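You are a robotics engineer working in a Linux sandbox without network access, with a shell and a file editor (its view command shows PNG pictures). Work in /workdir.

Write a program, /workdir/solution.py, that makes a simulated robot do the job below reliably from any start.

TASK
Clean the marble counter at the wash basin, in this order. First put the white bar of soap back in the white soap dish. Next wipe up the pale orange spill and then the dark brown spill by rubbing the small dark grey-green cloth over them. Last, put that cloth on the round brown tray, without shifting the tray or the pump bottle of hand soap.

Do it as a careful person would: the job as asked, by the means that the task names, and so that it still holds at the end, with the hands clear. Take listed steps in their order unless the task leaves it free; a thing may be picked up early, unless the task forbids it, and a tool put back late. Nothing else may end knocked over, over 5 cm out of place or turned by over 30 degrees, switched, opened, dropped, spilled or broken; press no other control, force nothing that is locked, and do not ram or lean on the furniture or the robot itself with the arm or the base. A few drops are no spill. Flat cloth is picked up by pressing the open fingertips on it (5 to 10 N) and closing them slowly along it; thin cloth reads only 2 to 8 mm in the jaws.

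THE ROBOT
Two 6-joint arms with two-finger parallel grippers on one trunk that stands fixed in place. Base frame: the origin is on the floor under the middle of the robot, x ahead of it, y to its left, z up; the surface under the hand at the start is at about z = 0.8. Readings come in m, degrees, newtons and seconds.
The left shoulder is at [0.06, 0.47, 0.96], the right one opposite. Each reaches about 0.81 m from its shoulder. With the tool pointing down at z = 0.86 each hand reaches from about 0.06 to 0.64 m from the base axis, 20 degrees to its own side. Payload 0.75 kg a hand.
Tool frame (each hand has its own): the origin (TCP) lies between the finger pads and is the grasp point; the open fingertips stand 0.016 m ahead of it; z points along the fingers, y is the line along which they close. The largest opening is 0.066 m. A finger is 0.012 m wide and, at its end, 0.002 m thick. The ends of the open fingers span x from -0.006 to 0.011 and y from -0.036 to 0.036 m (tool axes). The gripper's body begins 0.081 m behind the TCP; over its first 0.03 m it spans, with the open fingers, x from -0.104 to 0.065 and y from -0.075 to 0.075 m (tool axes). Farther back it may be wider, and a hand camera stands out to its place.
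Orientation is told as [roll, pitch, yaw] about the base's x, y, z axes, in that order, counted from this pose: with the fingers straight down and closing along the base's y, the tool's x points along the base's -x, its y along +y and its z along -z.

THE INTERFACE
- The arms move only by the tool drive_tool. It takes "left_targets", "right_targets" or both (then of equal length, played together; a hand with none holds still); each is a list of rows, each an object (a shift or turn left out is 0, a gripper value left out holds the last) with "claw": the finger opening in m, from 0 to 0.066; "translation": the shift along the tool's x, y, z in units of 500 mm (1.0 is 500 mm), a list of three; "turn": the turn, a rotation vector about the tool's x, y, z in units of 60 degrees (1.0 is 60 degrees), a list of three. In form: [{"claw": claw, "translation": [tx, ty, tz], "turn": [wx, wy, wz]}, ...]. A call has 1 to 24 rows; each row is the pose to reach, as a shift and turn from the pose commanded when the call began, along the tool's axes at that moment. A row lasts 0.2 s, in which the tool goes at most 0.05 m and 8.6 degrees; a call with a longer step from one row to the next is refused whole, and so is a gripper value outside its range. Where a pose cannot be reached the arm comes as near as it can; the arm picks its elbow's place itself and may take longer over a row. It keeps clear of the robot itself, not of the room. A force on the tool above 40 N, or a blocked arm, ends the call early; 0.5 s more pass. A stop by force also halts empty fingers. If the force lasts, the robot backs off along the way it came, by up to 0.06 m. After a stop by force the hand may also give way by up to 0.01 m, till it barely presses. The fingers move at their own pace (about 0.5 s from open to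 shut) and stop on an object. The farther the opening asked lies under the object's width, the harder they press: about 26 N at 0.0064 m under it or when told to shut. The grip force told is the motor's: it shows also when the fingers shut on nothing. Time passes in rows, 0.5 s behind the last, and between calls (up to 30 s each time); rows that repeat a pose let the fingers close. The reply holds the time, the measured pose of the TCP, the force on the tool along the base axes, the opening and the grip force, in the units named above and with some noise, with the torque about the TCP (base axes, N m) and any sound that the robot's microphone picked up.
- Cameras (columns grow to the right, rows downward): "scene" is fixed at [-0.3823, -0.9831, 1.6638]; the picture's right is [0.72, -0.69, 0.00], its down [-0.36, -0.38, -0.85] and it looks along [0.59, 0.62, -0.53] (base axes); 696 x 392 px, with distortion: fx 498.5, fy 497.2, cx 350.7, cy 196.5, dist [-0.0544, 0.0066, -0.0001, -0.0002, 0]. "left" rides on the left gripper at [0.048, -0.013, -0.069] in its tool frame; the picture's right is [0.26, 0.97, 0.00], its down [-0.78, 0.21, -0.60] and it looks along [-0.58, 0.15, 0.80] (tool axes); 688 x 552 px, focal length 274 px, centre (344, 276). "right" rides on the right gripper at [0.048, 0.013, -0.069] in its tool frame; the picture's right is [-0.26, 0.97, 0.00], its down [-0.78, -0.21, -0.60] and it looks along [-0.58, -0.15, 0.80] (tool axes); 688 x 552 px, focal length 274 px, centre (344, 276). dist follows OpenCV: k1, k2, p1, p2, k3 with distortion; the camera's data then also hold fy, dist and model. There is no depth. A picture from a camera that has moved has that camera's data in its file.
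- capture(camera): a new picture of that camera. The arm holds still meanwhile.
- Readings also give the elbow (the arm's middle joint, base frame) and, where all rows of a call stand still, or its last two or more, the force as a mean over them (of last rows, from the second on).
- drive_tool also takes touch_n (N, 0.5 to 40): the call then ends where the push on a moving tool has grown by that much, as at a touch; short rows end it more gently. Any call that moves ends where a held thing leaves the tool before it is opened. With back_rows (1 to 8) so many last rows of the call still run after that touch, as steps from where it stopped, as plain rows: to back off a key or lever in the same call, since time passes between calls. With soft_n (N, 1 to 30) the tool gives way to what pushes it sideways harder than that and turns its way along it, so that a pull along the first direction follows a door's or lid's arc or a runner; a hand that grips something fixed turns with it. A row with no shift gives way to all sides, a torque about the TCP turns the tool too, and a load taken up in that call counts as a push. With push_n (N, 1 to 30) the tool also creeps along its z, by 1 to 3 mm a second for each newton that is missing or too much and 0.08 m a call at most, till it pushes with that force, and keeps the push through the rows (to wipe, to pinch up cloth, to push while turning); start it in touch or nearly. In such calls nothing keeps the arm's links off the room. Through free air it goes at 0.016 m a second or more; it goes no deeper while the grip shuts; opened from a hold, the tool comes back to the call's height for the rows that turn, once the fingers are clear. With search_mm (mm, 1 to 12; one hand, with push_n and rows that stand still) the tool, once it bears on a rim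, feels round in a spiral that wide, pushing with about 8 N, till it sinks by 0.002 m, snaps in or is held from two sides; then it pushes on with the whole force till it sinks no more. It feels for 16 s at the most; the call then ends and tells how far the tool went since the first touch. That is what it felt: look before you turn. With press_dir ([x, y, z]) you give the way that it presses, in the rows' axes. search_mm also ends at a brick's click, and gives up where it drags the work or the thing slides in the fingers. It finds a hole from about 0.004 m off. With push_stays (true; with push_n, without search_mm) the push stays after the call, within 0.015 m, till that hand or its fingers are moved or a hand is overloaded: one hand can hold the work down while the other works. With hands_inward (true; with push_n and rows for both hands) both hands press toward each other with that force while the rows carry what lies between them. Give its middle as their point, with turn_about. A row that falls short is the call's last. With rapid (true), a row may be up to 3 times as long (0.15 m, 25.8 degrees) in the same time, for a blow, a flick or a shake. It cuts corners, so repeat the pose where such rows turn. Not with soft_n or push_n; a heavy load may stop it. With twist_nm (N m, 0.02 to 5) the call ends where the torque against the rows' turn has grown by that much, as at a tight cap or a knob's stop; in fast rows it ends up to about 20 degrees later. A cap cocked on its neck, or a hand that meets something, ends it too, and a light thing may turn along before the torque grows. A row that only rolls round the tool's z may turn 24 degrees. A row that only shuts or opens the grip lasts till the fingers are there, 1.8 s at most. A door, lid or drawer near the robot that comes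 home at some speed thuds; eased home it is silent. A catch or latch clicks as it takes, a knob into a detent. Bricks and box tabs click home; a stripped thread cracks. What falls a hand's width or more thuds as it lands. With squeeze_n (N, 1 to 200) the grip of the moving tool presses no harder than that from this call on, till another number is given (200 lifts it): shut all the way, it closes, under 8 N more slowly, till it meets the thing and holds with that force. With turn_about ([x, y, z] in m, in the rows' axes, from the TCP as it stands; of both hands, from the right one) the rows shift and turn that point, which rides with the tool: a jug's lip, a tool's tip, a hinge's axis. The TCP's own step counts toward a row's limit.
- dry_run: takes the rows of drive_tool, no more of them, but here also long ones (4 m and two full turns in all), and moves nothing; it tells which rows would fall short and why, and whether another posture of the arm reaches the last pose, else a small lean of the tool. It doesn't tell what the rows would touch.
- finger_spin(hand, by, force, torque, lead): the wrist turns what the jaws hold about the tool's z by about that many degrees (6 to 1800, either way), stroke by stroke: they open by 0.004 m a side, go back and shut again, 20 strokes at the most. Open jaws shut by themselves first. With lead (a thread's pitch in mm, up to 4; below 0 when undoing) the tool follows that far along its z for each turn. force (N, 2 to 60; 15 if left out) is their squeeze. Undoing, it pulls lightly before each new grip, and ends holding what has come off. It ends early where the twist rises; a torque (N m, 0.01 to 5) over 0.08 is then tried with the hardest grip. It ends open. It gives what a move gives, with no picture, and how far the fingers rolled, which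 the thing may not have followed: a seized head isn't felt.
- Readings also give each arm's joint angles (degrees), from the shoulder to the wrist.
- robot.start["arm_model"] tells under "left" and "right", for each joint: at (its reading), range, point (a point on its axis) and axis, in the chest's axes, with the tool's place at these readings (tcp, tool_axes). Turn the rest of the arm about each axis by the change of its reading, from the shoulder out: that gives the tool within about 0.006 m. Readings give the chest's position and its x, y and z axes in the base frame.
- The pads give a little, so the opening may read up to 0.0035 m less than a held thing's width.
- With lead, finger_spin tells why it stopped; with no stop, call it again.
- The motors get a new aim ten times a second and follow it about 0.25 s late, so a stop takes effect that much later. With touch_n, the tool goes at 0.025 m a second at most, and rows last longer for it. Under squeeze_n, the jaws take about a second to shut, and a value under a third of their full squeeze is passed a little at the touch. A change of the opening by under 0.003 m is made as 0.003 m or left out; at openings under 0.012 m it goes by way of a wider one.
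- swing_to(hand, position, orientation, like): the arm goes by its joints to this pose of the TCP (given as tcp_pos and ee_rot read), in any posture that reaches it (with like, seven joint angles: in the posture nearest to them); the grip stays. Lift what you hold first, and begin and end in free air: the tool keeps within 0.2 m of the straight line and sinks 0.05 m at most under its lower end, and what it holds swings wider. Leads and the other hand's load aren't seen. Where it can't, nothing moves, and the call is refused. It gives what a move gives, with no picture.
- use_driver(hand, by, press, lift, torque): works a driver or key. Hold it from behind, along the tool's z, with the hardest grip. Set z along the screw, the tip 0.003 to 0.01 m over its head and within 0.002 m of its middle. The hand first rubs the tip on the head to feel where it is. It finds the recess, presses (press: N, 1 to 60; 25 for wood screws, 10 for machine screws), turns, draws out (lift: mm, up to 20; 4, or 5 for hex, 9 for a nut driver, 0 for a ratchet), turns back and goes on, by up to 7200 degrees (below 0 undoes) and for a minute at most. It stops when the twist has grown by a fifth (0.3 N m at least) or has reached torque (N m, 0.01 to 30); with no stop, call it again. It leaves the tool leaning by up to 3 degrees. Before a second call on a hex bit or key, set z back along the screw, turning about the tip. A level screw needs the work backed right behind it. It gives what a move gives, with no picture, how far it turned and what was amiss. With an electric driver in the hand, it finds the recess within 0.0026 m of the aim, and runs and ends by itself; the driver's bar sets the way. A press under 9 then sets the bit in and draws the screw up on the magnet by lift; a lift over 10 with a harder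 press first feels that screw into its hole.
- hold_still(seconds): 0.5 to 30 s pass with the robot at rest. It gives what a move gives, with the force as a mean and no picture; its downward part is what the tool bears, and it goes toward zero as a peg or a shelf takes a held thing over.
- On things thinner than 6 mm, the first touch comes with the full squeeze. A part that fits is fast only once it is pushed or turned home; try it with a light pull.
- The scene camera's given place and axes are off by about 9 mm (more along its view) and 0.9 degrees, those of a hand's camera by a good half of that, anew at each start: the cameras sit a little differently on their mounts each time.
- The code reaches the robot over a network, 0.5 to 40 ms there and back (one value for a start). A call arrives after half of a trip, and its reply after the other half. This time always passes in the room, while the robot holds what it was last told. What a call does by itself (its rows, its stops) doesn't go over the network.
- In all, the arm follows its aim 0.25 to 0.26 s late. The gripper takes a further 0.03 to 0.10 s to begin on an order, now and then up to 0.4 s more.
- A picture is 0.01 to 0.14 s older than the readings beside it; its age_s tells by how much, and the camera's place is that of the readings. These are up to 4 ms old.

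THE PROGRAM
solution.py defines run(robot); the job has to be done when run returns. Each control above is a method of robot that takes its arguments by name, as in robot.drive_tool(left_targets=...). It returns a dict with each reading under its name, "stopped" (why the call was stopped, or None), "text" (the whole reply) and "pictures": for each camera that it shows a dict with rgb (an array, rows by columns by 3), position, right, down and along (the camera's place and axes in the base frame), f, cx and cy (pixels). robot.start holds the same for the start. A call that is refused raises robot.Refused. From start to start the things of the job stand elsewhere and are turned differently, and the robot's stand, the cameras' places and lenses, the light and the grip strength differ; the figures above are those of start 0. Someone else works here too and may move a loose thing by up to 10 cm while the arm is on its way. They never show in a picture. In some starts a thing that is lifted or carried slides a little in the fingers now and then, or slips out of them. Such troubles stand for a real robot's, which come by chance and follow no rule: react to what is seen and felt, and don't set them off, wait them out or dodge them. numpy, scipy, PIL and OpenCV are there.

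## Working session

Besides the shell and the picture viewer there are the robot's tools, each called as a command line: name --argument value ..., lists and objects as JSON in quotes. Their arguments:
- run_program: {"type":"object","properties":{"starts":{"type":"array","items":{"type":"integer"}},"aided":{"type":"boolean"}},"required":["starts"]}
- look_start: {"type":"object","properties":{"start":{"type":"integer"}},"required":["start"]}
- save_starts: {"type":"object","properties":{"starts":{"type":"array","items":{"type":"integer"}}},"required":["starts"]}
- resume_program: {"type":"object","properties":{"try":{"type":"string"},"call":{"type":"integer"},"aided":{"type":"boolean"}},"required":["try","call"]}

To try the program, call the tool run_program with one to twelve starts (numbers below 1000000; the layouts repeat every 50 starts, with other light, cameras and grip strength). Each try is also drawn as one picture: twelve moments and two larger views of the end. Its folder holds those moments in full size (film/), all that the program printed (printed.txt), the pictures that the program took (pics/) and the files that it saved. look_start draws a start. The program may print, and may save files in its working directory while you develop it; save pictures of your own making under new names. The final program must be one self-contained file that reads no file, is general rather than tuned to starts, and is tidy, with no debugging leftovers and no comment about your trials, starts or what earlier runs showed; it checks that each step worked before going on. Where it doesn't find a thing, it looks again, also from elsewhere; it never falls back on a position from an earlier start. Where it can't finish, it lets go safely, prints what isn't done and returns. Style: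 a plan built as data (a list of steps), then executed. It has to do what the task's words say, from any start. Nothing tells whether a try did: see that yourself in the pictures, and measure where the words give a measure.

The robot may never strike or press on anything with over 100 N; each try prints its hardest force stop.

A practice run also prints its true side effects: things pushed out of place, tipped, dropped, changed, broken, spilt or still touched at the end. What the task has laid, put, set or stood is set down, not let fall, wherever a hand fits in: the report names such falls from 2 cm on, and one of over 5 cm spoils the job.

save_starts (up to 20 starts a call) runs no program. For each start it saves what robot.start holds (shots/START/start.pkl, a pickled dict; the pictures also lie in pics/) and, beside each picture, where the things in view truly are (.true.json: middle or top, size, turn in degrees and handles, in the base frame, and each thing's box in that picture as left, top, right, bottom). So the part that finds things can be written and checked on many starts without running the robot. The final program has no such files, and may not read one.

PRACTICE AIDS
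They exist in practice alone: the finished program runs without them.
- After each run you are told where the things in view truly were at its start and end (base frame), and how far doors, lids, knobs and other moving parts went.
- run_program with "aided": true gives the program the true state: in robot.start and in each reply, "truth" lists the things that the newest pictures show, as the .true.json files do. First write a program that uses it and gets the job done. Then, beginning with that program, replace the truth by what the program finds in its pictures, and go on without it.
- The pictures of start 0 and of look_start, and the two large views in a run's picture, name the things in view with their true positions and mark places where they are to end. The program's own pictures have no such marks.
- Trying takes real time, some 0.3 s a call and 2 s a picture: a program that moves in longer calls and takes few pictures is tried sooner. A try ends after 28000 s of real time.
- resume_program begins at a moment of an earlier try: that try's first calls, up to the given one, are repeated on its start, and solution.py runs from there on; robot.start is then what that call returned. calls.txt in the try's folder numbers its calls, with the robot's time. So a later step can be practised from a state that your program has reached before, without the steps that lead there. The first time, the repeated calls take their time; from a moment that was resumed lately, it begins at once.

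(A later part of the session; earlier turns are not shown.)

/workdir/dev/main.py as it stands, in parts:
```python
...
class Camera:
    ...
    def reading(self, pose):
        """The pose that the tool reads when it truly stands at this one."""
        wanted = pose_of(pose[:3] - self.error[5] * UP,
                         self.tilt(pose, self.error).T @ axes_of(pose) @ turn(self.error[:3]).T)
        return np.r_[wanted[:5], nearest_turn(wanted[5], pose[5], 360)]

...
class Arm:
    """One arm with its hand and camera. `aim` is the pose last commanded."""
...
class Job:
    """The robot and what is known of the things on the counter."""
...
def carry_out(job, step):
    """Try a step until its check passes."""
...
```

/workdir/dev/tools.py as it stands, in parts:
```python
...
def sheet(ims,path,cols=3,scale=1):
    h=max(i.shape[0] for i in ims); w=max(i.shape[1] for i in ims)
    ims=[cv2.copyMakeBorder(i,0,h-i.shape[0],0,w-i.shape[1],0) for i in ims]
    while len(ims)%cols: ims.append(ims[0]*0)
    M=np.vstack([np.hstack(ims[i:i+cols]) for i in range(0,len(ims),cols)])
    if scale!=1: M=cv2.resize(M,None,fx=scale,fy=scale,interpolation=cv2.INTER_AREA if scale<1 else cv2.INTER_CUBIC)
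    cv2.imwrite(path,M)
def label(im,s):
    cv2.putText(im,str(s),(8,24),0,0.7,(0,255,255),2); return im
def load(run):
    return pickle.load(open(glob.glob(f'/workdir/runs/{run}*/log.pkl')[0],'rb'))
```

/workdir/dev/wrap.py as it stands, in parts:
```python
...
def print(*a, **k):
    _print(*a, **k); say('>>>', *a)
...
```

run_program --starts '[32,33,34,35,36,37,38,39,40,41,42,43]'

```text
start 32: the program ran to its end; ended at 236 s after 136 calls; force stops 0; side effects: none; picture: runs/017_start32/film.png
truly, at the start (base frame, m): bar of soap middle [0.453, -0.493, 0.815], turned 123.0 degrees; soap dish top [0.583, -0.51, 0.81], turned -179.0 degrees; cleaning cloth middle [0.745, 0.411, 0.81], its own corners [[0.692, 0.466, 0.818], [0.698, 0.475, 0.822], [0.776, 0.469, 0.803], [0.773, 0.464, 0.801]], 18% lying open; round tray top [0.43, -0.27, 0.804], turned -90.0 degrees; soap pump middle [0.469, -0.243, 0.98], slid to -0.0 (shut 0.0, open 0.012); pump collar middle [0.47, -0.245, 0.883], turned -90.0 degrees; hand soap bottle middle [0.47, -0.245, 0.871], turned -90.0 degrees; round tray middle [0.43, -0.27, 0.812], turned -90.0 degrees; soap dish middle [0.583, -0.51, 0.812], turned -179.0 degrees; sponge middle [0.72, -0.38, 0.816]
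truly, at the end (base frame, m): bar of soap middle [0.58, -0.508, 0.824], turned -178.0 degrees; soap dish top [0.583, -0.51, 0.81], turned -179.0 degrees; cleaning cloth middle [0.379, -0.304, 0.826], its own corners [[0.329, -0.262, 0.832], [0.336, -0.242, 0.832], [0.371, -0.271, 0.805], [0.374, -0.283, 0.806]], 13% lying open; round tray top [0.43, -0.27, 0.804], turned -90.0 degrees; soap pump middle [0.469, -0.243, 0.98], slid to -0.0 (shut 0.0, open 0.012); pump collar middle [0.47, -0.245, 0.883], turned -90.0 degrees; hand soap bottle middle [0.47, -0.245, 0.871], turned -90.0 degrees; round tray middle [0.43, -0.27, 0.812], turned -90.0 degrees; soap dish middle [0.583, -0.51, 0.812], turned -179.0 degrees; left towel ring middle [0.454, 0.394, 0.657], turned to 0.0 degrees (shut 0.0, open 90.0)
truly, parts that move: soap pump slides from 0 (shut) to 12 (open) mm: -0 at the start, -0 to -0 on the way, -0 at the end; left towel ring turns from 0 (shut) to 90 (open) degrees: 0 at the start, 0 to 0 on the way, 0 at the end; tap lever turns from 0 (shut) to 25 (open) degrees: -0 at the start, -0 to -0 on the way, -0 at the end; pop-up waste slides from 0 (shut) to 11 (open) mm: -0 at the start, -0 to -0 on the way, -0 at the end
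The job is done.

start 33: the program ran to its end; ended at 241 s after 138 calls; force stops 0; side effects: none; picture: runs/017_start33/film.png
truly, at the start (base frame, m): bar of soap middle [0.374, -0.526, 0.815], turned -116.0 degrees; soap dish top [0.521, -0.469, 0.81], turned -55.0 degrees; cleaning cloth middle [0.695, 0.461, 0.81], its own corners [[0.642, 0.516, 0.818], [0.648, 0.525, 0.822], [0.726, 0.519, 0.803], [0.723, 0.514, 0.801]], 18% lying open; round tray top [0.38, -0.22, 0.804], turned -90.0 degrees; soap pump middle [0.419, -0.193, 0.98], slid to -0.0 (shut 0.0, open 0.012); pump collar middle [0.42, -0.195, 0.883], turned -90.0 degrees; hand soap bottle middle [0.42, -0.195, 0.871], turned -90.0 degrees; round tray middle [0.38, -0.22, 0.812], turned -90.0 degrees; soap dish middle [0.521, -0.469, 0.812], turned -55.0 degrees; sponge middle [0.67, -0.33, 0.816]
truly, at the end (base frame, m): bar of soap middle [0.519, -0.473, 0.824], turned -53.0 degrees; soap dish top [0.521, -0.469, 0.81], turned -55.0 degrees; cleaning cloth middle [0.327, -0.236, 0.825], its own corners [[0.274, -0.2, 0.821], [0.274, -0.19, 0.832], [0.337, -0.201, 0.805], [0.336, -0.208, 0.805]], 14% lying open; round tray top [0.38, -0.22, 0.804], turned -90.0 degrees; soap pump middle [0.419, -0.193, 0.98], slid to -0.0 (shut 0.0, open 0.012); pump collar middle [0.42, -0.195, 0.883], turned -90.0 degrees; hand soap bottle middle [0.42, -0.195, 0.871], turned -90.0 degrees; soap dish middle [0.521, -0.469, 0.812], turned -55.0 degrees; round tray middle [0.38, -0.22, 0.812], turned -90.0 degrees; sponge middle [0.67, -0.33, 0.816]; left towel ring middle [0.404, 0.444, 0.657], turned to 0.0 degrees (shut 0.0, open 90.0); toothbrush middle [0.69, -0.52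, 0.808], turned -82.0 degrees
truly, parts that move: soap pump slides from 0 (shut) to 12 (open) mm: -0 at the start, -0 to -0 on the way, -0 at the end; left towel ring turns from 0 (shut) to 90 (open) degrees: 0 at the start, 0 to 0 on the way, 0 at the end; right towel ring turns from 0 (shut) to 90 (open) degrees: 0 at the start, 0 to 0 on the way, 0 at the end; tap temperature swivel turns from -40 (shut) to 40 (open) degrees: 14 at the start, 14 to 14 on the way, 14 at the end; tap lever turns from 0 (shut) to 25 (open) degrees: -0 at the start, -0 to -0 on the way, -0 at the end; pop-up waste slides from 0 (shut) to 11 (open) mm: -0 at the start, -0 to -0 on the way, -0 at the end
The job is done.

start 34: the program ran to its end; ended at 262 s after 150 calls; force stops 0; side effects: none; picture: runs/017_start34/film.png
truly, at the start (base frame, m): bar of soap middle [0.345, -0.6, 0.815], turned -83.0 degrees; soap dish top [0.542, -0.567, 0.81], turned 15.0 degrees; cleaning cloth middle [0.745, 0.411, 0.81], its own corners [[0.692, 0.466, 0.818], [0.698, 0.475, 0.822], [0.776, 0.469, 0.803], [0.773, 0.464, 0.801]], 18% lying open; round tray top [0.43, -0.27, 0.804], turned -90.0 degrees; soap pump middle [0.469, -0.243, 0.98], slid to -0.0 (shut 0.0, open 0.012); pump collar middle [0.47, -0.245, 0.883], turned -90.0 degrees; hand soap bottle middle [0.47, -0.245, 0.871], turned -90.0 degrees; round tray middle [0.43, -0.27, 0.812], turned -90.0 degrees; soap dish middle [0.542, -0.567, 0.812], turned 15.0 degrees; sponge middle [0.72, -0.38, 0.816]
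truly, at the end (base frame, m): bar of soap middle [0.538, -0.566, 0.824], turned 16.0 degrees; soap dish top [0.542, -0.567, 0.81], turned 15.0 degrees; cleaning cloth middle [0.373, -0.292, 0.825], its own corners [[0.317, -0.269, 0.815], [0.316, -0.25, 0.822], [0.374, -0.253, 0.805], [0.372, -0.253, 0.807]], 14% lying open; round tray top [0.43, -0.27, 0.804], turned -90.0 degrees; soap pump middle [0.469, -0.243, 0.98], slid to -0.0 (shut 0.0, open 0.012); pump collar middle [0.47, -0.245, 0.883], turned -90.0 degrees; hand soap bottle middle [0.47, -0.245, 0.871], turned -90.0 degrees; round tray middle [0.43, -0.27, 0.812], turned -90.0 degrees; soap dish middle [0.542, -0.567, 0.812], turned 15.0 degrees; left towel ring middle [0.454, 0.394, 0.657], turned to 0.0 degrees (shut 0.0, open 90.0)
truly, parts that move: soap pump slides from 0 (shut) to 12 (open) mm: -0 at the start, -0 to -0 on the way, -0 at the end; left towel ring turns from 0 (shut) to 90 (open) degrees: 0 at the start, 0 to 0 on the way, 0 at the end; right towel ring turns from 0 (shut) to 90 (open) degrees: 0 at the start, 0 to 0 on the way, 0 at the end; tap lever turns from 0 (shut) to 25 (open) degrees: -0 at the start, -0 to -0 on the way, -0 at the end; tap temperature swivel turns from -40 (shut) to 40 (open) degrees: 14 at the start, 14 to 14 on the way, 14 at the end; pop-up waste slides from 0 (shut) to 11 (open) mm: -0 at the start, -0 to -0 on the way, -0 at the end
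The job is done.

start 35: the program ran to its end; ended at 242 s after 138 calls; force stops 0; side effects: none; picture: runs/017_start35/film.png
truly, at the start (base frame, m): bar of soap middle [0.278, -0.533, 0.815], turned 32.0 degrees; soap dish top [0.525, -0.561, 0.81], turned -159.0 degrees; cleaning cloth middle [0.694, 0.461, 0.81], its own corners [[0.642, 0.517, 0.818], [0.648, 0.525, 0.822], [0.726, 0.52, 0.803], [0.723, 0.514, 0.801]], 18% lying open; round tray top [0.38, -0.22, 0.804], turned -90.0 degrees; soap pump middle [0.419, -0.193, 0.98], slid to -0.0 (shut 0.0, open 0.012); pump collar middle [0.42, -0.195, 0.883], turned -90.0 degrees; hand soap bottle middle [0.42, -0.195, 0.871], turned -90.0 degrees; round tray middle [0.38, -0.22, 0.812], turned -90.0 degrees; sponge middle [0.67, -0.33, 0.816]
truly, at the end (base frame, m): bar of soap middle [0.522, -0.559, 0.824], turned 23.0 degrees; soap dish top [0.523, -0.56, 0.81], turned -158.0 degrees; cleaning cloth middle [0.318, -0.242, 0.824], its own corners [[0.259, -0.225, 0.824], [0.263, -0.207, 0.825], [0.318, -0.216, 0.805], [0.315, -0.218, 0.807]], 14% lying open; round tray top [0.38, -0.22, 0.804], turned -90.0 degrees; soap pump middle [0.419, -0.193, 0.98], slid to -0.0 (shut 0.0, open 0.012); pump collar middle [0.42, -0.195, 0.883], turned -90.0 degrees; hand soap bottle middle [0.42, -0.195, 0.871], turned -90.0 degrees; round tray middle [0.38, -0.22, 0.812], turned -90.0 degrees; soap dish middle [0.523, -0.56, 0.812], turned -158.0 degrees; sponge middle [0.67, -0.33, 0.816]; left towel ring middle [0.404, 0.444, 0.657], turned to 0.0 degrees (shut 0.0, open 90.0); toothbrush middle [0.69, -0.52, 0.808], turned -82.0 degrees
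truly, parts that move: soap pump slides from 0 (shut) to 12 (open) mm: -0 at the start, -0 to -0 on the way, -0 at the end; left towel ring turns from 0 (shut) to 90 (open) degrees: 0 at the start, 0 to 0 on the way, 0 at the end; tap lever turns from 0 (shut) to 25 (open) degrees: -0 at the start, -0 to -0 on the way, -0 at the end; tap temperature swivel turns from -40 (shut) to 40 (open) degrees: 14 at the start, 14 to 14 on the way, 14 at the end; pop-up waste slides from 0 (shut) to 11 (open) mm: -0 at the start, -0 to -0 on the way, -0 at the end
The job is done.

start 36: the program ran to its end; ended at 267 s after 156 calls; force stops 0; side effects: none; picture: runs/017_start36/film.png
truly, at the start (base frame, m): bar of soap middle [0.307, -0.465, 0.815], turned 23.0 degrees; soap dish top [0.458, -0.532, 0.81], turned 13.0 degrees; cleaning cloth middle [0.695, 0.461, 0.81], its own corners [[0.642, 0.516, 0.818], [0.648, 0.525, 0.822], [0.726, 0.519, 0.803], [0.723, 0.514, 0.801]], 18% lying open; round tray top [0.38, -0.22, 0.804], turned -90.0 degrees; soap pump middle [0.419, -0.193, 0.98], slid to -0.0 (shut 0.0, open 0.012); pump collar middle [0.42, -0.195, 0.883], turned -90.0 degrees; hand soap bottle middle [0.42, -0.195, 0.871], turned -90.0 degrees; round tray middle [0.38, -0.22, 0.812], turned -90.0 degrees; sponge middle [0.67, -0.33, 0.816]; soap dish middle [0.458, -0.532, 0.812], turned 13.0 degrees
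truly, at the end (base frame, m): bar of soap middle [0.457, -0.531, 0.824], turned 13.0 degrees; soap dish top [0.458, -0.532, 0.81], turned 13.0 degrees; cleaning cloth middle [0.332, -0.238, 0.823], its own corners [[0.282, -0.196, 0.825], [0.288, -0.183, 0.831], [0.336, -0.211, 0.805], [0.349, -0.212, 0.805]], 14% lying open; round tray top [0.38, -0.22, 0.804], turned -90.0 degrees; soap pump middle [0.419, -0.193, 0.98], slid to -0.0 (shut 0.0, open 0.012); pump collar middle [0.42, -0.195, 0.883], turned -90.0 degrees; soap dish middle [0.458, -0.532, 0.812], turned 13.0 degrees; hand soap bottle middle [0.42, -0.195, 0.871], turned -90.0 degrees; round tray middle [0.38, -0.22, 0.812], turned -90.0 degrees; sponge middle [0.67, -0.33, 0.816]; left towel ring middle [0.404, 0.444, 0.657], turned to 0.0 degrees (shut 0.0, open 90.0); top drawer unit drawer middle [0.382, -0.463, 0.657], slid to 0.0 (shut 0.0, open 0.333); toothbrush middle [0.69, -0.52, 0.808], turned -82.0 degrees
truly, parts that move: soap pump slides from 0 (shut) to 12 (open) mm: -0 at the start, -0 to -0 on the way, -0 at the end; top drawer unit drawer slides from 0 (shut) to 333 (open) mm: 0 at the start, 0 to 0 on the way, 0 at the end; second drawer unit drawer slides from 0 (shut) to 333 (open) mm: 0 at the start, 0 to 0 on the way, 0 at the end; left towel ring turns from 0 (shut) to 90 (open) degrees: 0 at the start, 0 to 0 on the way, 0 at the end; tap lever turns from 0 (shut) to 25 (open) degrees: -0 at the start, -0 to -0 on the way, -0 at the end; tap temperature swivel turns from -40 (shut) to 40 (open) degrees: 14 at the start, 14 to 14 on the way, 14 at the end; pop-up waste slides from 0 (shut) to 11 (open) mm: -0 at the start, -0 to -0 on the way, -0 at the end
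wipe up the pale orange spill: stopped in row 8 (left hand): the held thing left the tool; the commanded pose is now the measured one
The job is done.

start 37: the program ran to its end; ended at 248 s after 139 calls; force stops 0; side effects: none; picture: runs/017_start37/film.png
truly, at the start (base frame, m): bar of soap middle [0.295, -0.427, 0.815], turned 41.0 degrees; soap dish top [0.575, -0.506, 0.81], turned -58.0 degrees; cleaning cloth middle [0.695, 0.461, 0.81], its own corners [[0.642, 0.516, 0.818], [0.648, 0.525, 0.822], [0.726, 0.519, 0.803], [0.723, 0.514, 0.801]], 18% lying open; round tray top [0.38, -0.22, 0.804], turned -90.0 degrees; soap pump middle [0.419, -0.193, 0.98], slid to -0.0 (shut 0.0, open 0.012); pump collar middle [0.42, -0.195, 0.883], turned -90.0 degrees; hand soap bottle middle [0.42, -0.195, 0.871], turned -90.0 degrees; round tray middle [0.38, -0.22, 0.812], turned -90.0 degrees; sponge middle [0.67, -0.33, 0.816]; soap dish middle [0.575, -0.506, 0.812], turned -58.0 degrees
truly, at the end (base frame, m): bar of soap middle [0.572, -0.508, 0.824], turned 122.0 degrees; soap dish top [0.575, -0.506, 0.81], turned -58.0 degrees; cleaning cloth middle [0.331, -0.244, 0.823], its own corners [[0.276, -0.207, 0.816], [0.276, -0.195, 0.83], [0.357, -0.197, 0.806], [0.352, -0.207, 0.805]], 15% lying open; round tray top [0.38, -0.22, 0.804], turned -90.0 degrees; soap pump middle [0.419, -0.193, 0.98], slid to -0.0 (shut 0.0, open 0.012); pump collar middle [0.42, -0.195, 0.883], turned -90.0 degrees; hand soap bottle middle [0.42, -0.195, 0.871], turned -90.0 degrees; round tray middle [0.38, -0.22, 0.812], turned -90.0 degrees; soap dish middle [0.575, -0.506, 0.812], turned -58.0 degrees; sponge middle [0.67, -0.33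, 0.816]; left towel ring middle [0.404, 0.444, 0.657], turned to 0.0 degrees (shut 0.0, open 90.0); top drawer unit drawer middle [0.382, -0.463, 0.657], slid to 0.0 (shut 0.0, open 0.333); toothbrush middle [0.69, -0.52, 0.808], turned -82.0 degrees
truly, parts that move: soap pump slides from 0 (shut) to 12 (open) mm: -0 at the start, -0 to -0 on the way, -0 at the end; left towel ring turns from 0 (shut) to 90 (open) degrees: 0 at the start, 0 to 0 on the way, 0 at the end; top drawer unit drawer slides from 0 (shut) to 333 (open) mm: 0 at the start, 0 to 0 on the way, 0 at the end; second drawer unit drawer slides from 0 (shut) to 333 (open) mm: 0 at the start, 0 to 0 on the way, 0 at the end; tap lever turns from 0 (shut) to 25 (open) degrees: -0 at the start, -0 to -0 on the way, -0 at the end; tap temperature swivel turns from -40 (shut) to 40 (open) degrees: 14 at the start, 14 to 14 on the way, 14 at the end; pop-up waste slides from 0 (shut) to 11 (open) mm: -0 at the start, -0 to -0 on the way, -0 at the end
The job is done.

start 38: the program ran to its end; ended at 245 s after 143 calls; force stops 0; side effects: none; picture: runs/017_start38/film.png
truly, at the start (base frame, m): bar of soap middle [0.288, -0.455, 0.815], turned -95.0 degrees; soap dish top [0.57, -0.442, 0.81], turned -11.0 degrees; cleaning cloth middle [0.694, 0.511, 0.81], its own corners [[0.642, 0.567, 0.818], [0.648, 0.575, 0.822], [0.726, 0.57, 0.803], [0.723, 0.564, 0.801]], 18% lying open; round tray top [0.38, -0.17, 0.804], turned -90.0 degrees; soap pump middle [0.419, -0.143, 0.98], slid to -0.0 (shut 0.0, open 0.012); pump collar middle [0.42, -0.145, 0.883], turned -90.0 degrees; hand soap bottle middle [0.42, -0.145, 0.871], turned -90.0 degrees; round tray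 middle [0.38, -0.17, 0.812], turned -90.0 degrees
truly, at the end (base frame, m): bar of soap middle [0.569, -0.44, 0.824], turned 171.0 degrees; soap dish top [0.57, -0.442, 0.81], turned -11.0 degrees; cleaning cloth middle [0.33, -0.187, 0.825], its own corners [[0.281, -0.15, 0.827], [0.286, -0.136, 0.838], [0.351, -0.148, 0.805], [0.351, -0.161, 0.805]], 13% lying open; round tray top [0.38, -0.17, 0.804], turned -90.0 degrees; soap pump middle [0.419, -0.143, 0.98], slid to -0.0 (shut 0.0, open 0.012); pump collar middle [0.42, -0.145, 0.883], turned -90.0 degrees; soap dish middle [0.57, -0.442, 0.812], turned -11.0 degrees; hand soap bottle middle [0.42, -0.145, 0.871], turned -90.0 degrees; round tray middle [0.38, -0.17, 0.812], turned -90.0 degrees; sponge middle [0.67, -0.28, 0.816]; toothbrush middle [0.69, -0.47, 0.808], turned -82.0 degrees; left towel ring middle [0.404, 0.494, 0.657], turned to 0.0 degrees (shut 0.0, open 90.0)
truly, parts that move: soap pump slides from 0 (shut) to 12 (open) mm: -0 at the start, -0 to -0 on the way, -0 at the end; left towel ring turns from 0 (shut) to 90 (open) degrees: 0 at the start, 0 to 0 on the way, 0 at the end; right towel ring turns from 0 (shut) to 90 (open) degrees: 0 at the start, 0 to 0 on the way, 0 at the end; tap lever turns from 0 (shut) to 25 (open) degrees: -0 at the start, -0 to -0 on the way, -0 at the end; tap temperature swivel turns from -40 (shut) to 40 (open) degrees: 14 at the start, 14 to 14 on the way, 14 at the end; pop-up waste slides from 0 (shut) to 11 (open) mm: -0 at the start, -0 to -0 on the way, -0 at the end
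The job is done.

start 39: the program ran to its end; ended at 246 s after 136 calls; force stops 0; side effects: none; picture: runs/017_start39/film.png
truly, at the start (base frame, m): bar of soap middle [0.237, -0.536, 0.815], turned 171.0 degrees; soap dish top [0.462, -0.553, 0.81], turned 115.0 degrees; cleaning cloth middle [0.694, 0.411, 0.81], its own corners [[0.642, 0.467, 0.818], [0.648, 0.475, 0.822], [0.726, 0.47, 0.803], [0.723, 0.464, 0.801]], 18% lying open; round tray top [0.38, -0.27, 0.804], turned -90.0 degrees; soap pump middle [0.419, -0.243, 0.98], slid to -0.0 (shut 0.0, open 0.012); pump collar middle [0.42, -0.245, 0.883], turned -90.0 degrees; hand soap bottle middle [0.42, -0.245, 0.871], turned -90.0 degrees; round tray middle [0.38, -0.27, 0.812], turned -90.0 degrees; soap dish middle [0.462, -0.553, 0.812], turned 115.0 degrees; sponge middle [0.67, -0.38, 0.816]; toothbrush middle [0.69, -0.57, 0.808], turned -82.0 degrees; nail brush middle [0.8, -0.39, 0.817], turned -75.0 degrees
truly, at the end (base frame, m): bar of soap middle [0.463, -0.554, 0.824], turned 115.0 degrees; soap dish top [0.462, -0.553, 0.81], turned 115.0 degrees; cleaning cloth middle [0.327, -0.287, 0.823], its own corners [[0.267, -0.249, 0.818], [0.272, -0.235, 0.825], [0.351, -0.25, 0.806], [0.346, -0.261, 0.805]], 16% lying open; round tray top [0.38, -0.27, 0.804], turned -90.0 degrees; soap pump middle [0.419, -0.243, 0.98], slid to -0.0 (shut 0.0, open 0.012); pump collar middle [0.42, -0.245, 0.883], turned -90.0 degrees; hand soap bottle middle [0.42, -0.245, 0.871], turned -90.0 degrees; round tray middle [0.38, -0.27, 0.812], turned -90.0 degrees; soap dish middle [0.462, -0.553, 0.812], turned 115.0 degrees; sponge middle [0.67, -0.38, 0.816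]; left towel ring middle [0.404, 0.394, 0.657], turned to 0.0 degrees (shut 0.0, open 90.0)
truly, parts that move: soap pump slides from 0 (shut) to 12 (open) mm: -0 at the start, -0 to -0 on the way, -0 at the end; left towel ring turns from 0 (shut) to 90 (open) degrees: 0 at the start, 0 to 0 on the way, 0 at the end; second drawer unit drawer slides from 0 (shut) to 333 (open) mm: 0 at the start, 0 to 0 on the way, 0 at the end; right towel ring turns from 0 (shut) to 90 (open) degrees: 0 at the start, 0 to 0 on the way, 0 at the end; top drawer unit drawer slides from 0 (shut) to 333 (open) mm: 0 at the start, 0 to 0 on the way, 0 at the end; tap temperature swivel turns from -40 (shut) to 40 (open) degrees: 14 at the start, 14 to 14 on the way, 14 at the end; tap lever turns from 0 (shut) to 25 (open) degrees: -0 at the start, -0 to -0 on the way, -0 at the end; pop-up waste slides from 0 (shut) to 11 (open) mm: -0 at the start, -0 to -0 on the way, -0 at the end
The job is done.

start 40: the program ran to its end; ended at 249 s after 146 calls; force stops 0; side effects: none; picture: runs/017_start40/film.png
truly, at the start (base frame, m): bar of soap middle [0.45, -0.591, 0.815], turned 52.0 degrees; soap dish top [0.598, -0.583, 0.81], turned -35.0 degrees; cleaning cloth middle [0.745, 0.411, 0.81], its own corners [[0.692, 0.466, 0.818], [0.698, 0.475, 0.822], [0.776, 0.469, 0.803], [0.773, 0.464, 0.801]], 18% lying open; round tray top [0.43, -0.27, 0.804], turned -90.0 degrees; soap pump middle [0.469, -0.243, 0.98], slid to -0.0 (shut 0.0, open 0.012); pump collar middle [0.47, -0.245, 0.883], turned -90.0 degrees; hand soap bottle middle [0.47, -0.245, 0.871], turned -90.0 degrees; round tray middle [0.43, -0.27, 0.812], turned -90.0 degrees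; sponge middle [0.72, -0.38, 0.816]; soap dish middle [0.598, -0.583, 0.812], turned -35.0 degrees
truly, at the end (base frame, m): bar of soap middle [0.595, -0.58, 0.824], turned -35.0 degrees; soap dish top [0.598, -0.583, 0.81], turned -35.0 degrees; cleaning cloth middle [0.375, -0.31, 0.825], its own corners [[0.323, -0.27, 0.834], [0.334, -0.253, 0.825], [0.379, -0.268, 0.805], [0.378, -0.273, 0.805]], 14% lying open; round tray top [0.43, -0.27, 0.804], turned -90.0 degrees; soap pump middle [0.469, -0.243, 0.98], slid to -0.0 (shut 0.0, open 0.012); hand soap bottle middle [0.47, -0.245, 0.871], turned -90.0 degrees; round tray middle [0.43, -0.27, 0.812], turned -90.0 degrees; soap dish middle [0.598, -0.583, 0.812], turned -35.0 degrees; left towel ring middle [0.454, 0.394, 0.657], turned to 0.0 degrees (shut 0.0, open 90.0)
truly, parts that move: soap pump slides from 0 (shut) to 12 (open) mm: -0 at the start, -0 to -0 on the way, -0 at the end; left towel ring turns from 0 (shut) to 90 (open) degrees: 0 at the start, 0 to 0 on the way, 0 at the end; second drawer unit drawer slides from 0 (shut) to 333 (open) mm: 0 at the start, 0 to 0 on the way, 0 at the end; tap lever turns from 0 (shut) to 25 (open) degrees: -0 at the start, -0 to -0 on the way, -0 at the end; tap temperature swivel turns from -40 (shut) to 40 (open) degrees: 14 at the start, 14 to 14 on the way, 14 at the end; pop-up waste slides from 0 (shut) to 11 (open) mm: -0 at the start, -0 to -0 on the way, -0 at the end
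The job is done.

start 41: the program ran to its end; ended at 258 s after 158 calls; force stops 0; side effects: none; picture: runs/017_start41/film.png
truly, at the start (base frame, m): bar of soap middle [0.419, -0.367, 0.815], turned 12.0 degrees; soap dish top [0.587, -0.49, 0.81], turned 42.0 degrees; cleaning cloth middle [0.745, 0.511, 0.81], its own corners [[0.692, 0.566, 0.818], [0.698, 0.575, 0.822], [0.776, 0.569, 0.803], [0.773, 0.564, 0.801]], 18% lying open; round tray top [0.43, -0.17, 0.804], turned -90.0 degrees; soap pump middle [0.469, -0.143, 0.98], slid to -0.0 (shut 0.0, open 0.012); pump collar middle [0.47, -0.145, 0.883], turned -90.0 degrees; hand soap bottle middle [0.47, -0.145, 0.871], turned -90.0 degrees; round tray middle [0.43, -0.17, 0.812], turned -90.0 degrees
truly, at the end (base frame, m): bar of soap middle [0.583, -0.491, 0.824], turned 40.0 degrees; soap dish top [0.587, -0.49, 0.81], turned 42.0 degrees; cleaning cloth middle [0.393, -0.22, 0.823], its own corners [[0.34, -0.181, 0.82], [0.346, -0.164, 0.824], [0.398, -0.18, 0.805], [0.395, -0.198, 0.805]], 15% lying open; round tray top [0.43, -0.17, 0.804], turned -90.0 degrees; soap pump middle [0.469, -0.143, 0.98], slid to -0.0 (shut 0.0, open 0.012); pump collar middle [0.47, -0.145, 0.883], turned -90.0 degrees; hand soap bottle middle [0.47, -0.145, 0.871], turned -90.0 degrees; soap dish middle [0.587, -0.49, 0.812], turned 42.0 degrees; round tray middle [0.43, -0.17, 0.812], turned -90.0 degrees; top drawer unit drawer middle [0.432, -0.413, 0.657], slid to 0.0 (shut 0.0, open 0.333)
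truly, parts that move: soap pump slides from 0 (shut) to 12 (open) mm: -0 at the start, -0 to -0 on the way, -0 at the end; left towel ring turns from 0 (shut) to 90 (open) degrees: 0 at the start, 0 to 0 on the way, 0 at the end; top drawer unit drawer slides from 0 (shut) to 333 (open) mm: 0 at the start, 0 to 0 on the way, 0 at the end; basin downlight switch turns from -5 (shut) to 5 (open) degrees: 5 at the start, 5 to 5 on the way, 5 at the end; room lights switch turns from -5 (shut) to 5 (open) degrees: 5 at the start, 5 to 5 on the way, 5 at the end; second drawer unit drawer slides from 0 (shut) to 333 (open) mm: 0 at the start, 0 to 0 on the way, 0 at the end; right towel ring turns from 0 (shut) to 90 (open) degrees: 0 at the start, 0 to 0 on the way, 0 at the end; tap lever turns from 0 (shut) to 25 (open) degrees: -0 at the start, -0 to -0 on the way, -0 at the end
put the soap in the soap dish: the soap isn't where it was seen
The job is done.

start 42: the program ran to its end; ended at 252 s after 142 calls; force stops 0; side effects: none; picture: runs/017_start42/film.png
truly, at the start (base frame, m): bar of soap middle [0.337, -0.45, 0.815], turned 95.0 degrees; soap dish top [0.523, -0.549, 0.81], turned 89.0 degrees; cleaning cloth middle [0.695, 0.461, 0.81], its own corners [[0.642, 0.516, 0.818], [0.648, 0.525, 0.822], [0.726, 0.519, 0.803], [0.723, 0.514, 0.801]], 18% lying open; round tray top [0.38, -0.22, 0.804], turned -90.0 degrees; soap pump middle [0.419, -0.193, 0.98], slid to -0.0 (shut 0.0, open 0.012); pump collar middle [0.42, -0.195, 0.883], turned -90.0 degrees; hand soap bottle middle [0.42, -0.195, 0.871], turned -90.0 degrees; round tray middle [0.38, -0.22, 0.812], turned -90.0 degrees
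truly, at the end (base frame, m): bar of soap middle [0.522, -0.553, 0.824], turned 90.0 degrees; soap dish top [0.523, -0.549, 0.81], turned 89.0 degrees; cleaning cloth middle [0.328, -0.236, 0.824], its own corners [[0.279, -0.191, 0.816], [0.288, -0.179, 0.827], [0.364, -0.201, 0.805], [0.356, -0.203, 0.805]], 14% lying open; round tray top [0.38, -0.22, 0.804], turned -90.0 degrees; soap pump middle [0.419, -0.193, 0.98], slid to -0.0 (shut 0.0, open 0.012); hand soap bottle middle [0.42, -0.195, 0.871], turned -90.0 degrees; round tray middle [0.38, -0.22, 0.812], turned -90.0 degrees; soap dish middle [0.523, -0.549, 0.812], turned 89.0 degrees; sponge middle [0.67, -0.33, 0.816]; left towel ring middle [0.404, 0.444, 0.657], turned to 0.0 degrees (shut 0.0, open 90.0); toothbrush middle [0.69, -0.52, 0.808], turned -82.0 degrees
truly, parts that move: soap pump slides from 0 (shut) to 12 (open) mm: -0 at the start, -0 to -0 on the way, -0 at the end; left towel ring turns from 0 (shut) to 90 (open) degrees: 0 at the start, 0 to 0 on the way, 0 at the end; tap temperature swivel turns from -40 (shut) to 40 (open) degrees: 14 at the start, 14 to 14 on the way, 14 at the end; tap lever turns from 0 (shut) to 25 (open) degrees: -0 at the start, -0 to -0 on the way, -0 at the end; pop-up waste slides from 0 (shut) to 11 (open) mm: -0 at the start, -0 to -0 on the way, -0 at the end
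The job is done.

start 43: the program ran to its end; ended at 264 s after 154 calls; force stops 0; side effects: none; picture: runs/017_start43/film.png
truly, at the start (base frame, m): bar of soap middle [0.411, -0.423, 0.815], turned 32.0 degrees; soap dish top [0.574, -0.447, 0.81], turned -103.0 degrees; cleaning cloth middle [0.695, 0.511, 0.81], its own corners [[0.642, 0.566, 0.818], [0.648, 0.575, 0.822], [0.726, 0.569, 0.803], [0.723, 0.564, 0.801]], 18% lying open; round tray top [0.38, -0.17, 0.804], turned -90.0 degrees; soap pump middle [0.419, -0.143, 0.98], slid to -0.0 (shut 0.0, open 0.012); pump collar middle [0.42, -0.145, 0.883], turned -90.0 degrees; hand soap bottle middle [0.42, -0.145, 0.871], turned -90.0 degrees; round tray middle [0.38, -0.17, 0.812], turned -90.0 degrees
truly, at the end (base frame, m): bar of soap middle [0.569, -0.45, 0.824], turned 75.0 degrees; soap dish top [0.574, -0.447, 0.81], turned -103.0 degrees; cleaning cloth middle [0.335, -0.191, 0.823], its own corners [[0.296, -0.135, 0.805], [0.299, -0.128, 0.815], [0.35, -0.19, 0.814], [0.35, -0.18, 0.81]], 15% lying open; round tray top [0.38, -0.17, 0.804], turned -90.0 degrees; soap pump middle [0.419, -0.143, 0.98], slid to -0.0 (shut 0.0, open 0.012); pump collar middle [0.42, -0.145, 0.883], turned -90.0 degrees; soap dish middle [0.574, -0.447, 0.812], turned -103.0 degrees; hand soap bottle middle [0.42, -0.145, 0.871], turned -90.0 degrees; round tray middle [0.38, -0.17, 0.812], turned -90.0 degrees; left towel ring middle [0.404, 0.494, 0.657], turned to 0.0 degrees (shut 0.0, open 90.0); sponge middle [0.67, -0.28, 0.816]; toothbrush middle [0.69, -0.47, 0.808], turned -82.0 degrees
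truly, parts that move: soap pump slides from 0 (shut) to 12 (open) mm: -0 at the start, -0 to -0 on the way, -0 at the end; left towel ring turns from 0 (shut) to 90 (open) degrees: 0 at the start, 0 to 0 on the way, 0 at the end; tap lever turns from 0 (shut) to 25 (open) degrees: -0 at the start, -0 to -0 on the way, -0 at the end; tap temperature swivel turns from -40 (shut) to 40 (open) degrees: 14 at the start, 14 to 14 on the way, 14 at the end; pop-up waste slides from 0 (shut) to 11 (open) mm: -0 at the start, -0 to -0 on the way, -0 at the end
The job is done.
```

```bash
cd /workdir && cut -c1-170 runs/017_start36/calls.txt | sed -n 55,125p; ls runs/017_start36/pics | tr '\n' ' '
```

```text
55 63.7 s capture
56 66.7 s drive_tool
57 66.7 s capture
58 67.9 s drive_tool
59 68.0 s capture
60 69.4 s drive_tool
61 70.9 s drive_tool
62 72.0 s drive_tool
63 73.5 s drive_tool
64 73.5 s capture
65 76.5 s drive_tool
66 80.1 s drive_tool
67 81.5 s drive_tool
68 84.8 s drive_tool
69 85.5 s swing_to
70 86.9 s drive_tool
71 86.9 s capture
72 88.4 s drive_tool
73 88.4 s capture
74 89.7 s drive_tool
75 89.7 s capture
76 91.1 s drive_tool
77 92.7 s drive_tool
78 93.8 s drive_tool
79 93.8 s capture
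80 96.8 s drive_tool
81 101.0 s drive_tool
82 102.3 s drive_tool
83 103.4 s drive_tool
84 104.3 s swing_to
85 109.6 s drive_tool
86 110.3 s drive_tool
87 111.5 s drive_tool
88 113.2 s drive_tool
89 114.5 s drive_tool
90 119.9 s drive_tool
91 125.2 s drive_tool
92 130.6 s drive_tool
93 135.9 s drive_tool
94 141.2 s drive_tool
95 146.8 s drive_tool
96 149.7 s drive_tool
97 151.0 s drive_tool
98 151.9 s drive_tool
99 152.8 s swing_to
100 155.1 s drive_tool
101 155.1 s capture
102 156.0 s drive_tool
103 157.9 s drive_tool
104 159.0 s drive_tool
105 160.8 s drive_tool
106 162.1 s drive_tool
107 167.4 s drive_tool
108 172.8 s drive_tool
109 178.1 s drive_tool
110 183.4 s drive_tool
111 188.8 s drive_tool
112 194.1 s drive_tool
113 197.0 s drive_tool
114 198.3 s drive_tool
115 199.3 s drive_tool
116 200.1 s swing_to
117 202.4 s drive_tool
118 202.5 s capture
119 203.4 s drive_tool
120 206.5 s drive_tool
121 207.4 s drive_tool
122 209.2 s drive_tool
123 210.5 s drive_tool
124 212.2 s drive_tool
125 213.8 s drive_tool
000_left.json 000_left.png 000_right.json 000_right.png 000_scene.json 000_scene.png 004_left.json 004_left.png 007_left.json 007_left.png 009_left.json 009_left.png 011_left.json 011_left.png 016_right.json 016_right.png 019_right.json 019_right.png 021_right.json 021_right.png 024_right.json 024_right.png 026_right.json 026_right.png 028_right.json 028_right.png 032_right.json 032_right.png 034_right.json 034_right.png 037_right.json 037_right.png 039_right.json 039_right.png 041_right.json 041_right.png 048_right.json 048_right.png 060_right.json 060_right.png 063_right.json 063_right.png 065_left.json 065_left.png 067_left.json 067_left.png 070_left.json 070_left.png 076_left.json 076_left.png 085_left.json 085_left.png 087_left.json 087_left.png 089_left.json 089_left.png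 094_left.json 094_left.png 123_right.json 123_right.png 145_right.json 145_right.png 155_right.json 155_right.png 157_right.json 157_right.png 159_right.json 159_right.png 162_right.json 162_right.png 164_right.json 164_right.png 167_right.json 167_right.png 185_right.json 185_right.png 
```

View /workdir/runs/017_start36/film.png

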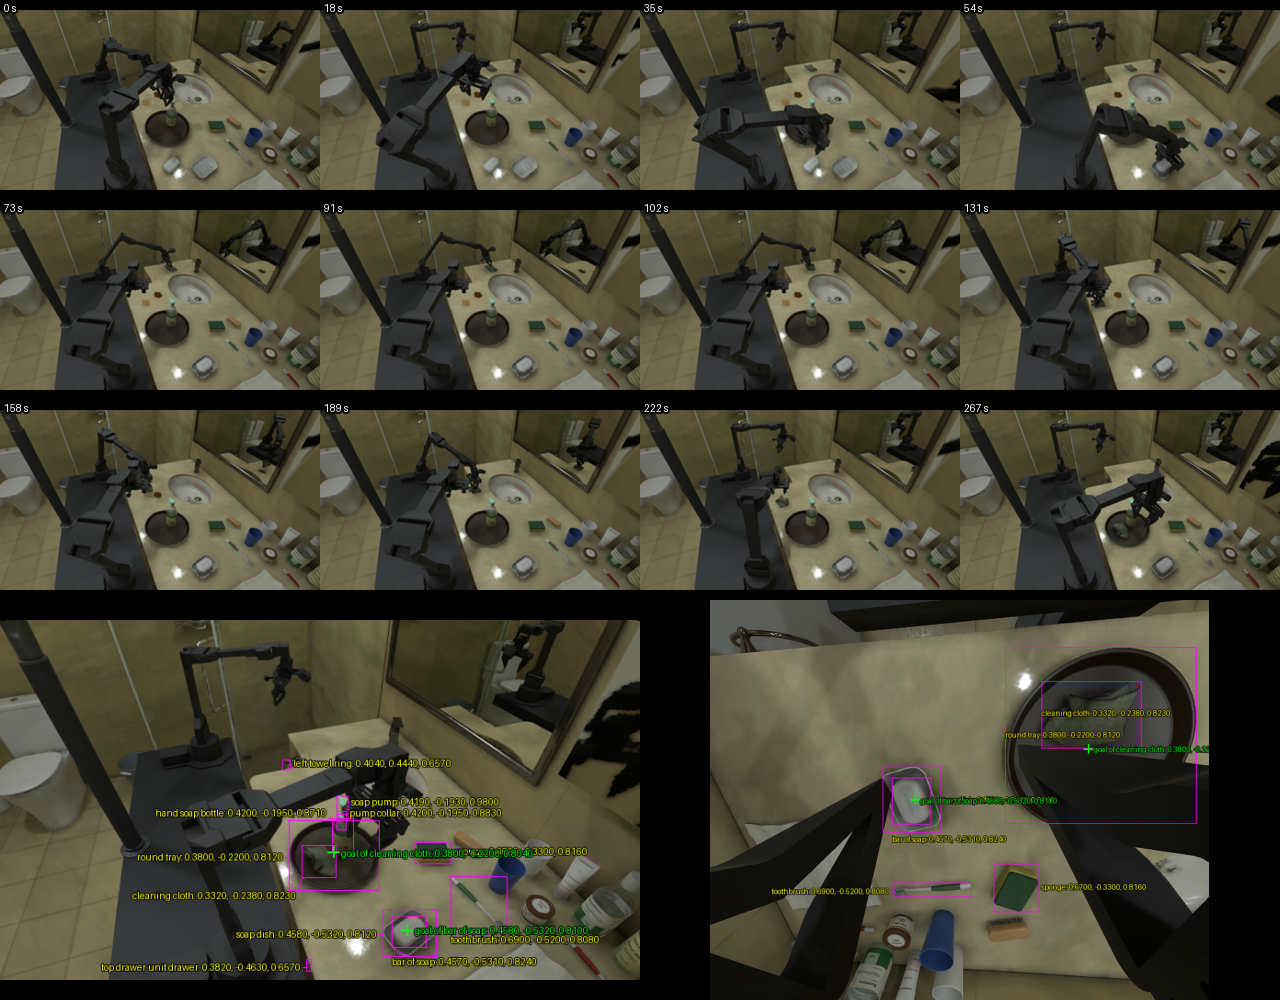

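```bash
cd /workdir && cat > dev/fin1.py <<'E'
import cv2,glob
from tools import sheet,label
ims=[]
for n in ('070','076','085','087','089','094'):
    im=cv2.imread(f'/workdir/runs/017_start36/pics/{n}_left.png'); ims.append(label(cv2.resize(im,None,fx=.36,fy=.36,interpolation=cv2.INTER_AREA),'36 '+n))
fs=sorted(glob.glob('/workdir/runs/017_start41/pics/*_right.png'))[:18]
for f in fs:
    im=cv2.imread(f); ims.append(label(cv2.resize(im,None,fx=.36,fy=.36,interpolation=cv2.INTER_AREA),'41 '+f.split('/')[-1][:3]))
sheet(ims,'/workdir/viz/a.png',cols=6,scale=1)
E
dev/py /workdir/dev/fin1.py; cut -c1-60 runs/017_start41/calls.txt | sed -n 1,70p | tr '\n' ';'
```

```text
1 1.5 s drive_tool;2 2.2 s drive_tool;3 4.5 s drive_tool;4 4.5 s capture;5 6.4 s drive_tool;6 6.4 s capture;7 8.0 s drive_tool;8 9.9 s drive_tool;9 12.3 s drive_tool;10 12.3 s capture;11 14.2 s drive_tool;12 14.2 s capture;13 16.1 s drive_tool;14 16.2 s capture;15 18.6 s drive_tool;16 18.6 s capture;17 21.3 s drive_tool;18 21.3 s capture;19 24.4 s drive_tool;20 24.4 s capture;21 25.9 s drive_tool;22 25.9 s capture;23 27.3 s drive_tool;24 27.3 s capture;25 29.7 s drive_tool;26 32.0 s drive_tool;27 32.1 s capture;28 34.3 s drive_tool;29 34.3 s capture;30 36.8 s drive_tool;31 36.8 s capture;32 39.5 s drive_tool;33 39.5 s capture;34 41.4 s drive_tool;35 41.4 s capture;36 42.9 s drive_tool;37 42.9 s capture;38 44.3 s drive_tool;39 44.3 s capture;40 45.6 s drive_tool;41 45.6 s capture;42 47.8 s drive_tool;43 49.1 s drive_tool;44 49.1 s capture;45 51.0 s drive_tool;46 51.0 s capture;47 52.6 s drive_tool;48 52.6 s capture;49 53.8 s drive_tool;50 53.8 s capture;51 55.0 s drive_tool;52 56.8 s drive_tool;53 58.1 s drive_tool;54 59.2 s drive_tool;55 61.1 s drive_tool;56 61.1 s capture;57 63.5 s drive_tool;58 64.5 s drive_tool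;59 65.6 s drive_tool;60 67.5 s drive_tool;61 68.8 s drive_tool;62 70.4 s drive_tool;63 71.1 s swing_to;64 72.2 s drive_tool;65 73.2 s drive_tool;66 73.2 s capture;67 77.4 s drive_tool;68 77.4 s capture;69 78.8 s drive_tool;70 78.9 s capture;
```

View /workdir/viz/a.png

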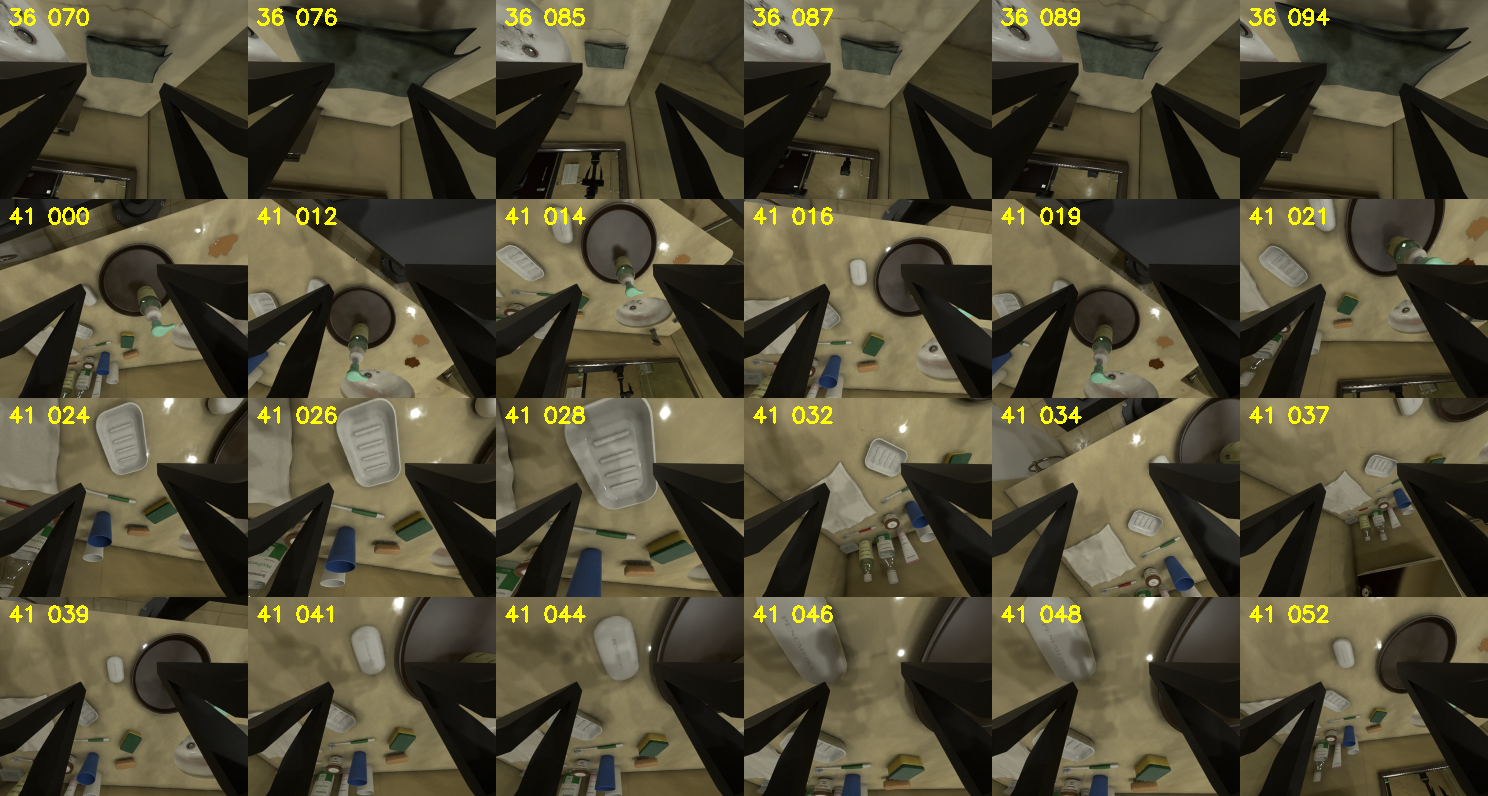

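```bash
cd /workdir && cat > dev/fin2.py <<'E'
import cv2,glob,json,numpy as np
from tools import sheet,label
ims=[]
for s in range(32,44):
    fs=sorted(glob.glob(f'/workdir/runs/017_start{s}/pics/*_right.png'))
    J=[json.load(open(f[:-3]+'json')) for f in fs]
    P=np.array([j['position'] for j in J])
    same=[i for i in range(len(P)-3) if np.ptp(P[i:i+4],axis=0).max()<0.003]
    i=same[0]; k=same[-1]+2
    a=cv2.imread(fs[i]).astype(np.float32)
    r=np.log(a[...,2]+4)-np.log(a[...,0]+4); r-=np.median(r[:250])
    m=cv2.morphologyEx(((r>0.45)&(a[...,2]>45)).astype(np.uint8),cv2.MORPH_OPEN,np.ones((7,7)))
    m[300:]=0; m[:,:200]=0; m[:,480:]=0
    c=np.argwhere(m).mean(0).astype(int)
    box=np.s_[max(c[0]-70,0):c[0]+70,c[1]-70:c[1]+70]
    g=170/np.percentile(a[box],80)
    for j,t in ((i,'before'),(i+1,'1st wipe'),(k,'2nd wipe')):
        im=np.clip(cv2.imread(fs[j])[box]*g,0,255).astype(np.uint8)
        ims.append(label(cv2.resize(im,(165,165),interpolation=cv2.INTER_CUBIC),f'{s} {t}'))
    print(s,len(same),fs[i][-13:],fs[k][-13:])
sheet(ims,'/workdir/viz/a.png',cols=9,scale=1)
E
dev/py /workdir/dev/fin2.py; grep -il "hardest\|fall\|drop" runs/017_*/printed.txt; cat runs/017_*/printed.txt | sort | uniq -c
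```

```text
32 1 058_right.png 121_right.png
33 1 061_right.png 122_right.png
34 1 070_right.png 135_right.png
35 1 060_right.png 122_right.png
36 1 063_right.png 145_right.png
37 1 059_right.png 122_right.png
38 1 064_right.png 127_right.png
39 1 059_right.png 120_right.png
40 1 069_right.png 131_right.png
41 1 080_right.png 145_right.png
42 1 064_right.png 127_right.png
43 1 077_right.png 141_right.png
     12 The job is done.
      1 put the soap in the soap dish: the soap isn't where it was seen
      1 wipe up the pale orange spill: stopped in row 8 (left hand): the held thing left the tool; the commanded pose is now the measured one
```

View /workdir/viz/a.png

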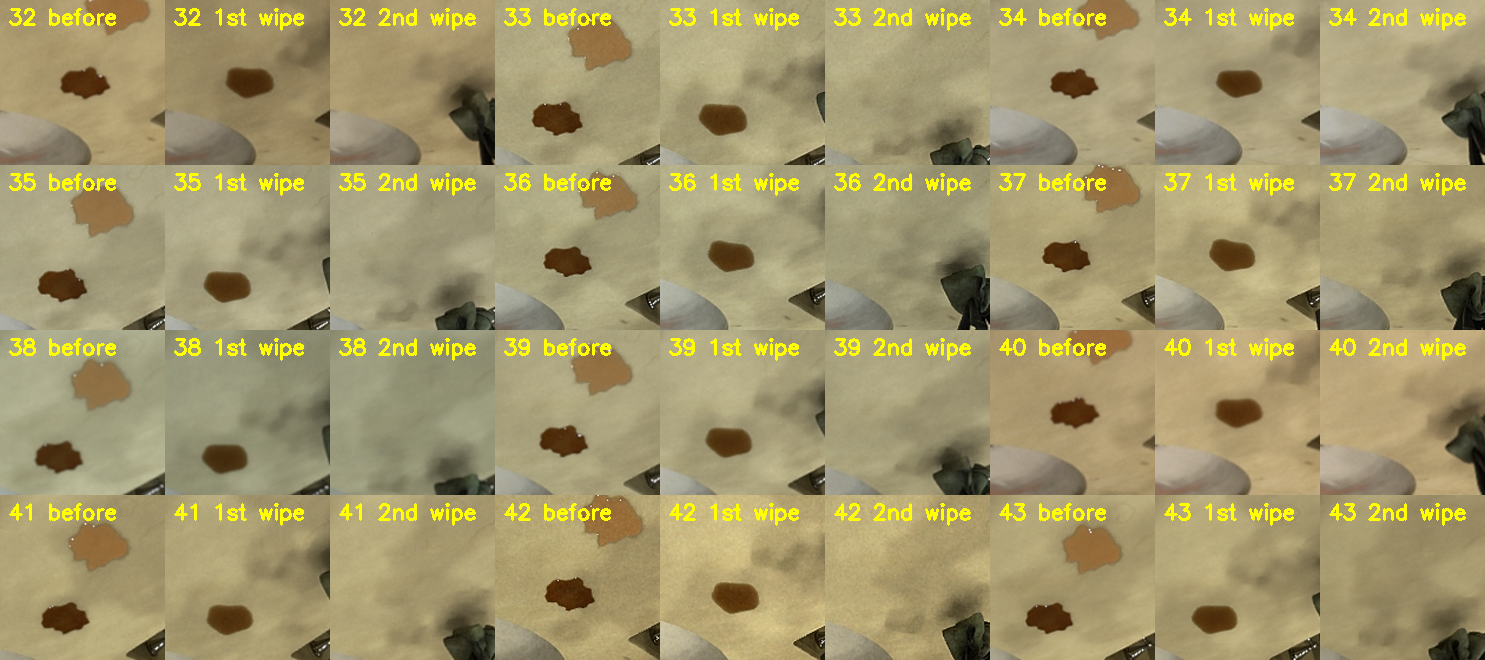

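```bash
cd /workdir && cp dev/main.py dev/final_017.py && cp dev/main.py solution.py && cat >> solution.py <<'E'


_play = Arm.play
def _spy(self, poses, claws=None, **options):
    if self.side != "left" or not self.job.watched:
        return _play(self, poses, claws, **options)
    size = 6 if "push_n" in options and claws is None and self.load else 24
    for i in range(0, len(poses), size):
        r = _play(self, poses[i:i + size], None if claws is None else claws[i:], **options)
        if self.load:
            self.job.robot.capture(camera="right")
            print(self.job.reading["time"], np.round(self.pose, 3), options)
        if r:
            return r
    return False
Arm.play = _spy
WIPE_ROUNDS = 1
PLAN = PLAN[:3] + PLAN[4:6]
_run = run
def run(robot):
    job = Job(robot)
    for step in PLAN:
        carry_out(job, step._replace(attempts=1))
    for n, s in job.spills.items():
        print(n, s.at, s.cells.min(0), s.cells.max(0))
E
echo ok
```

```text
ok
```

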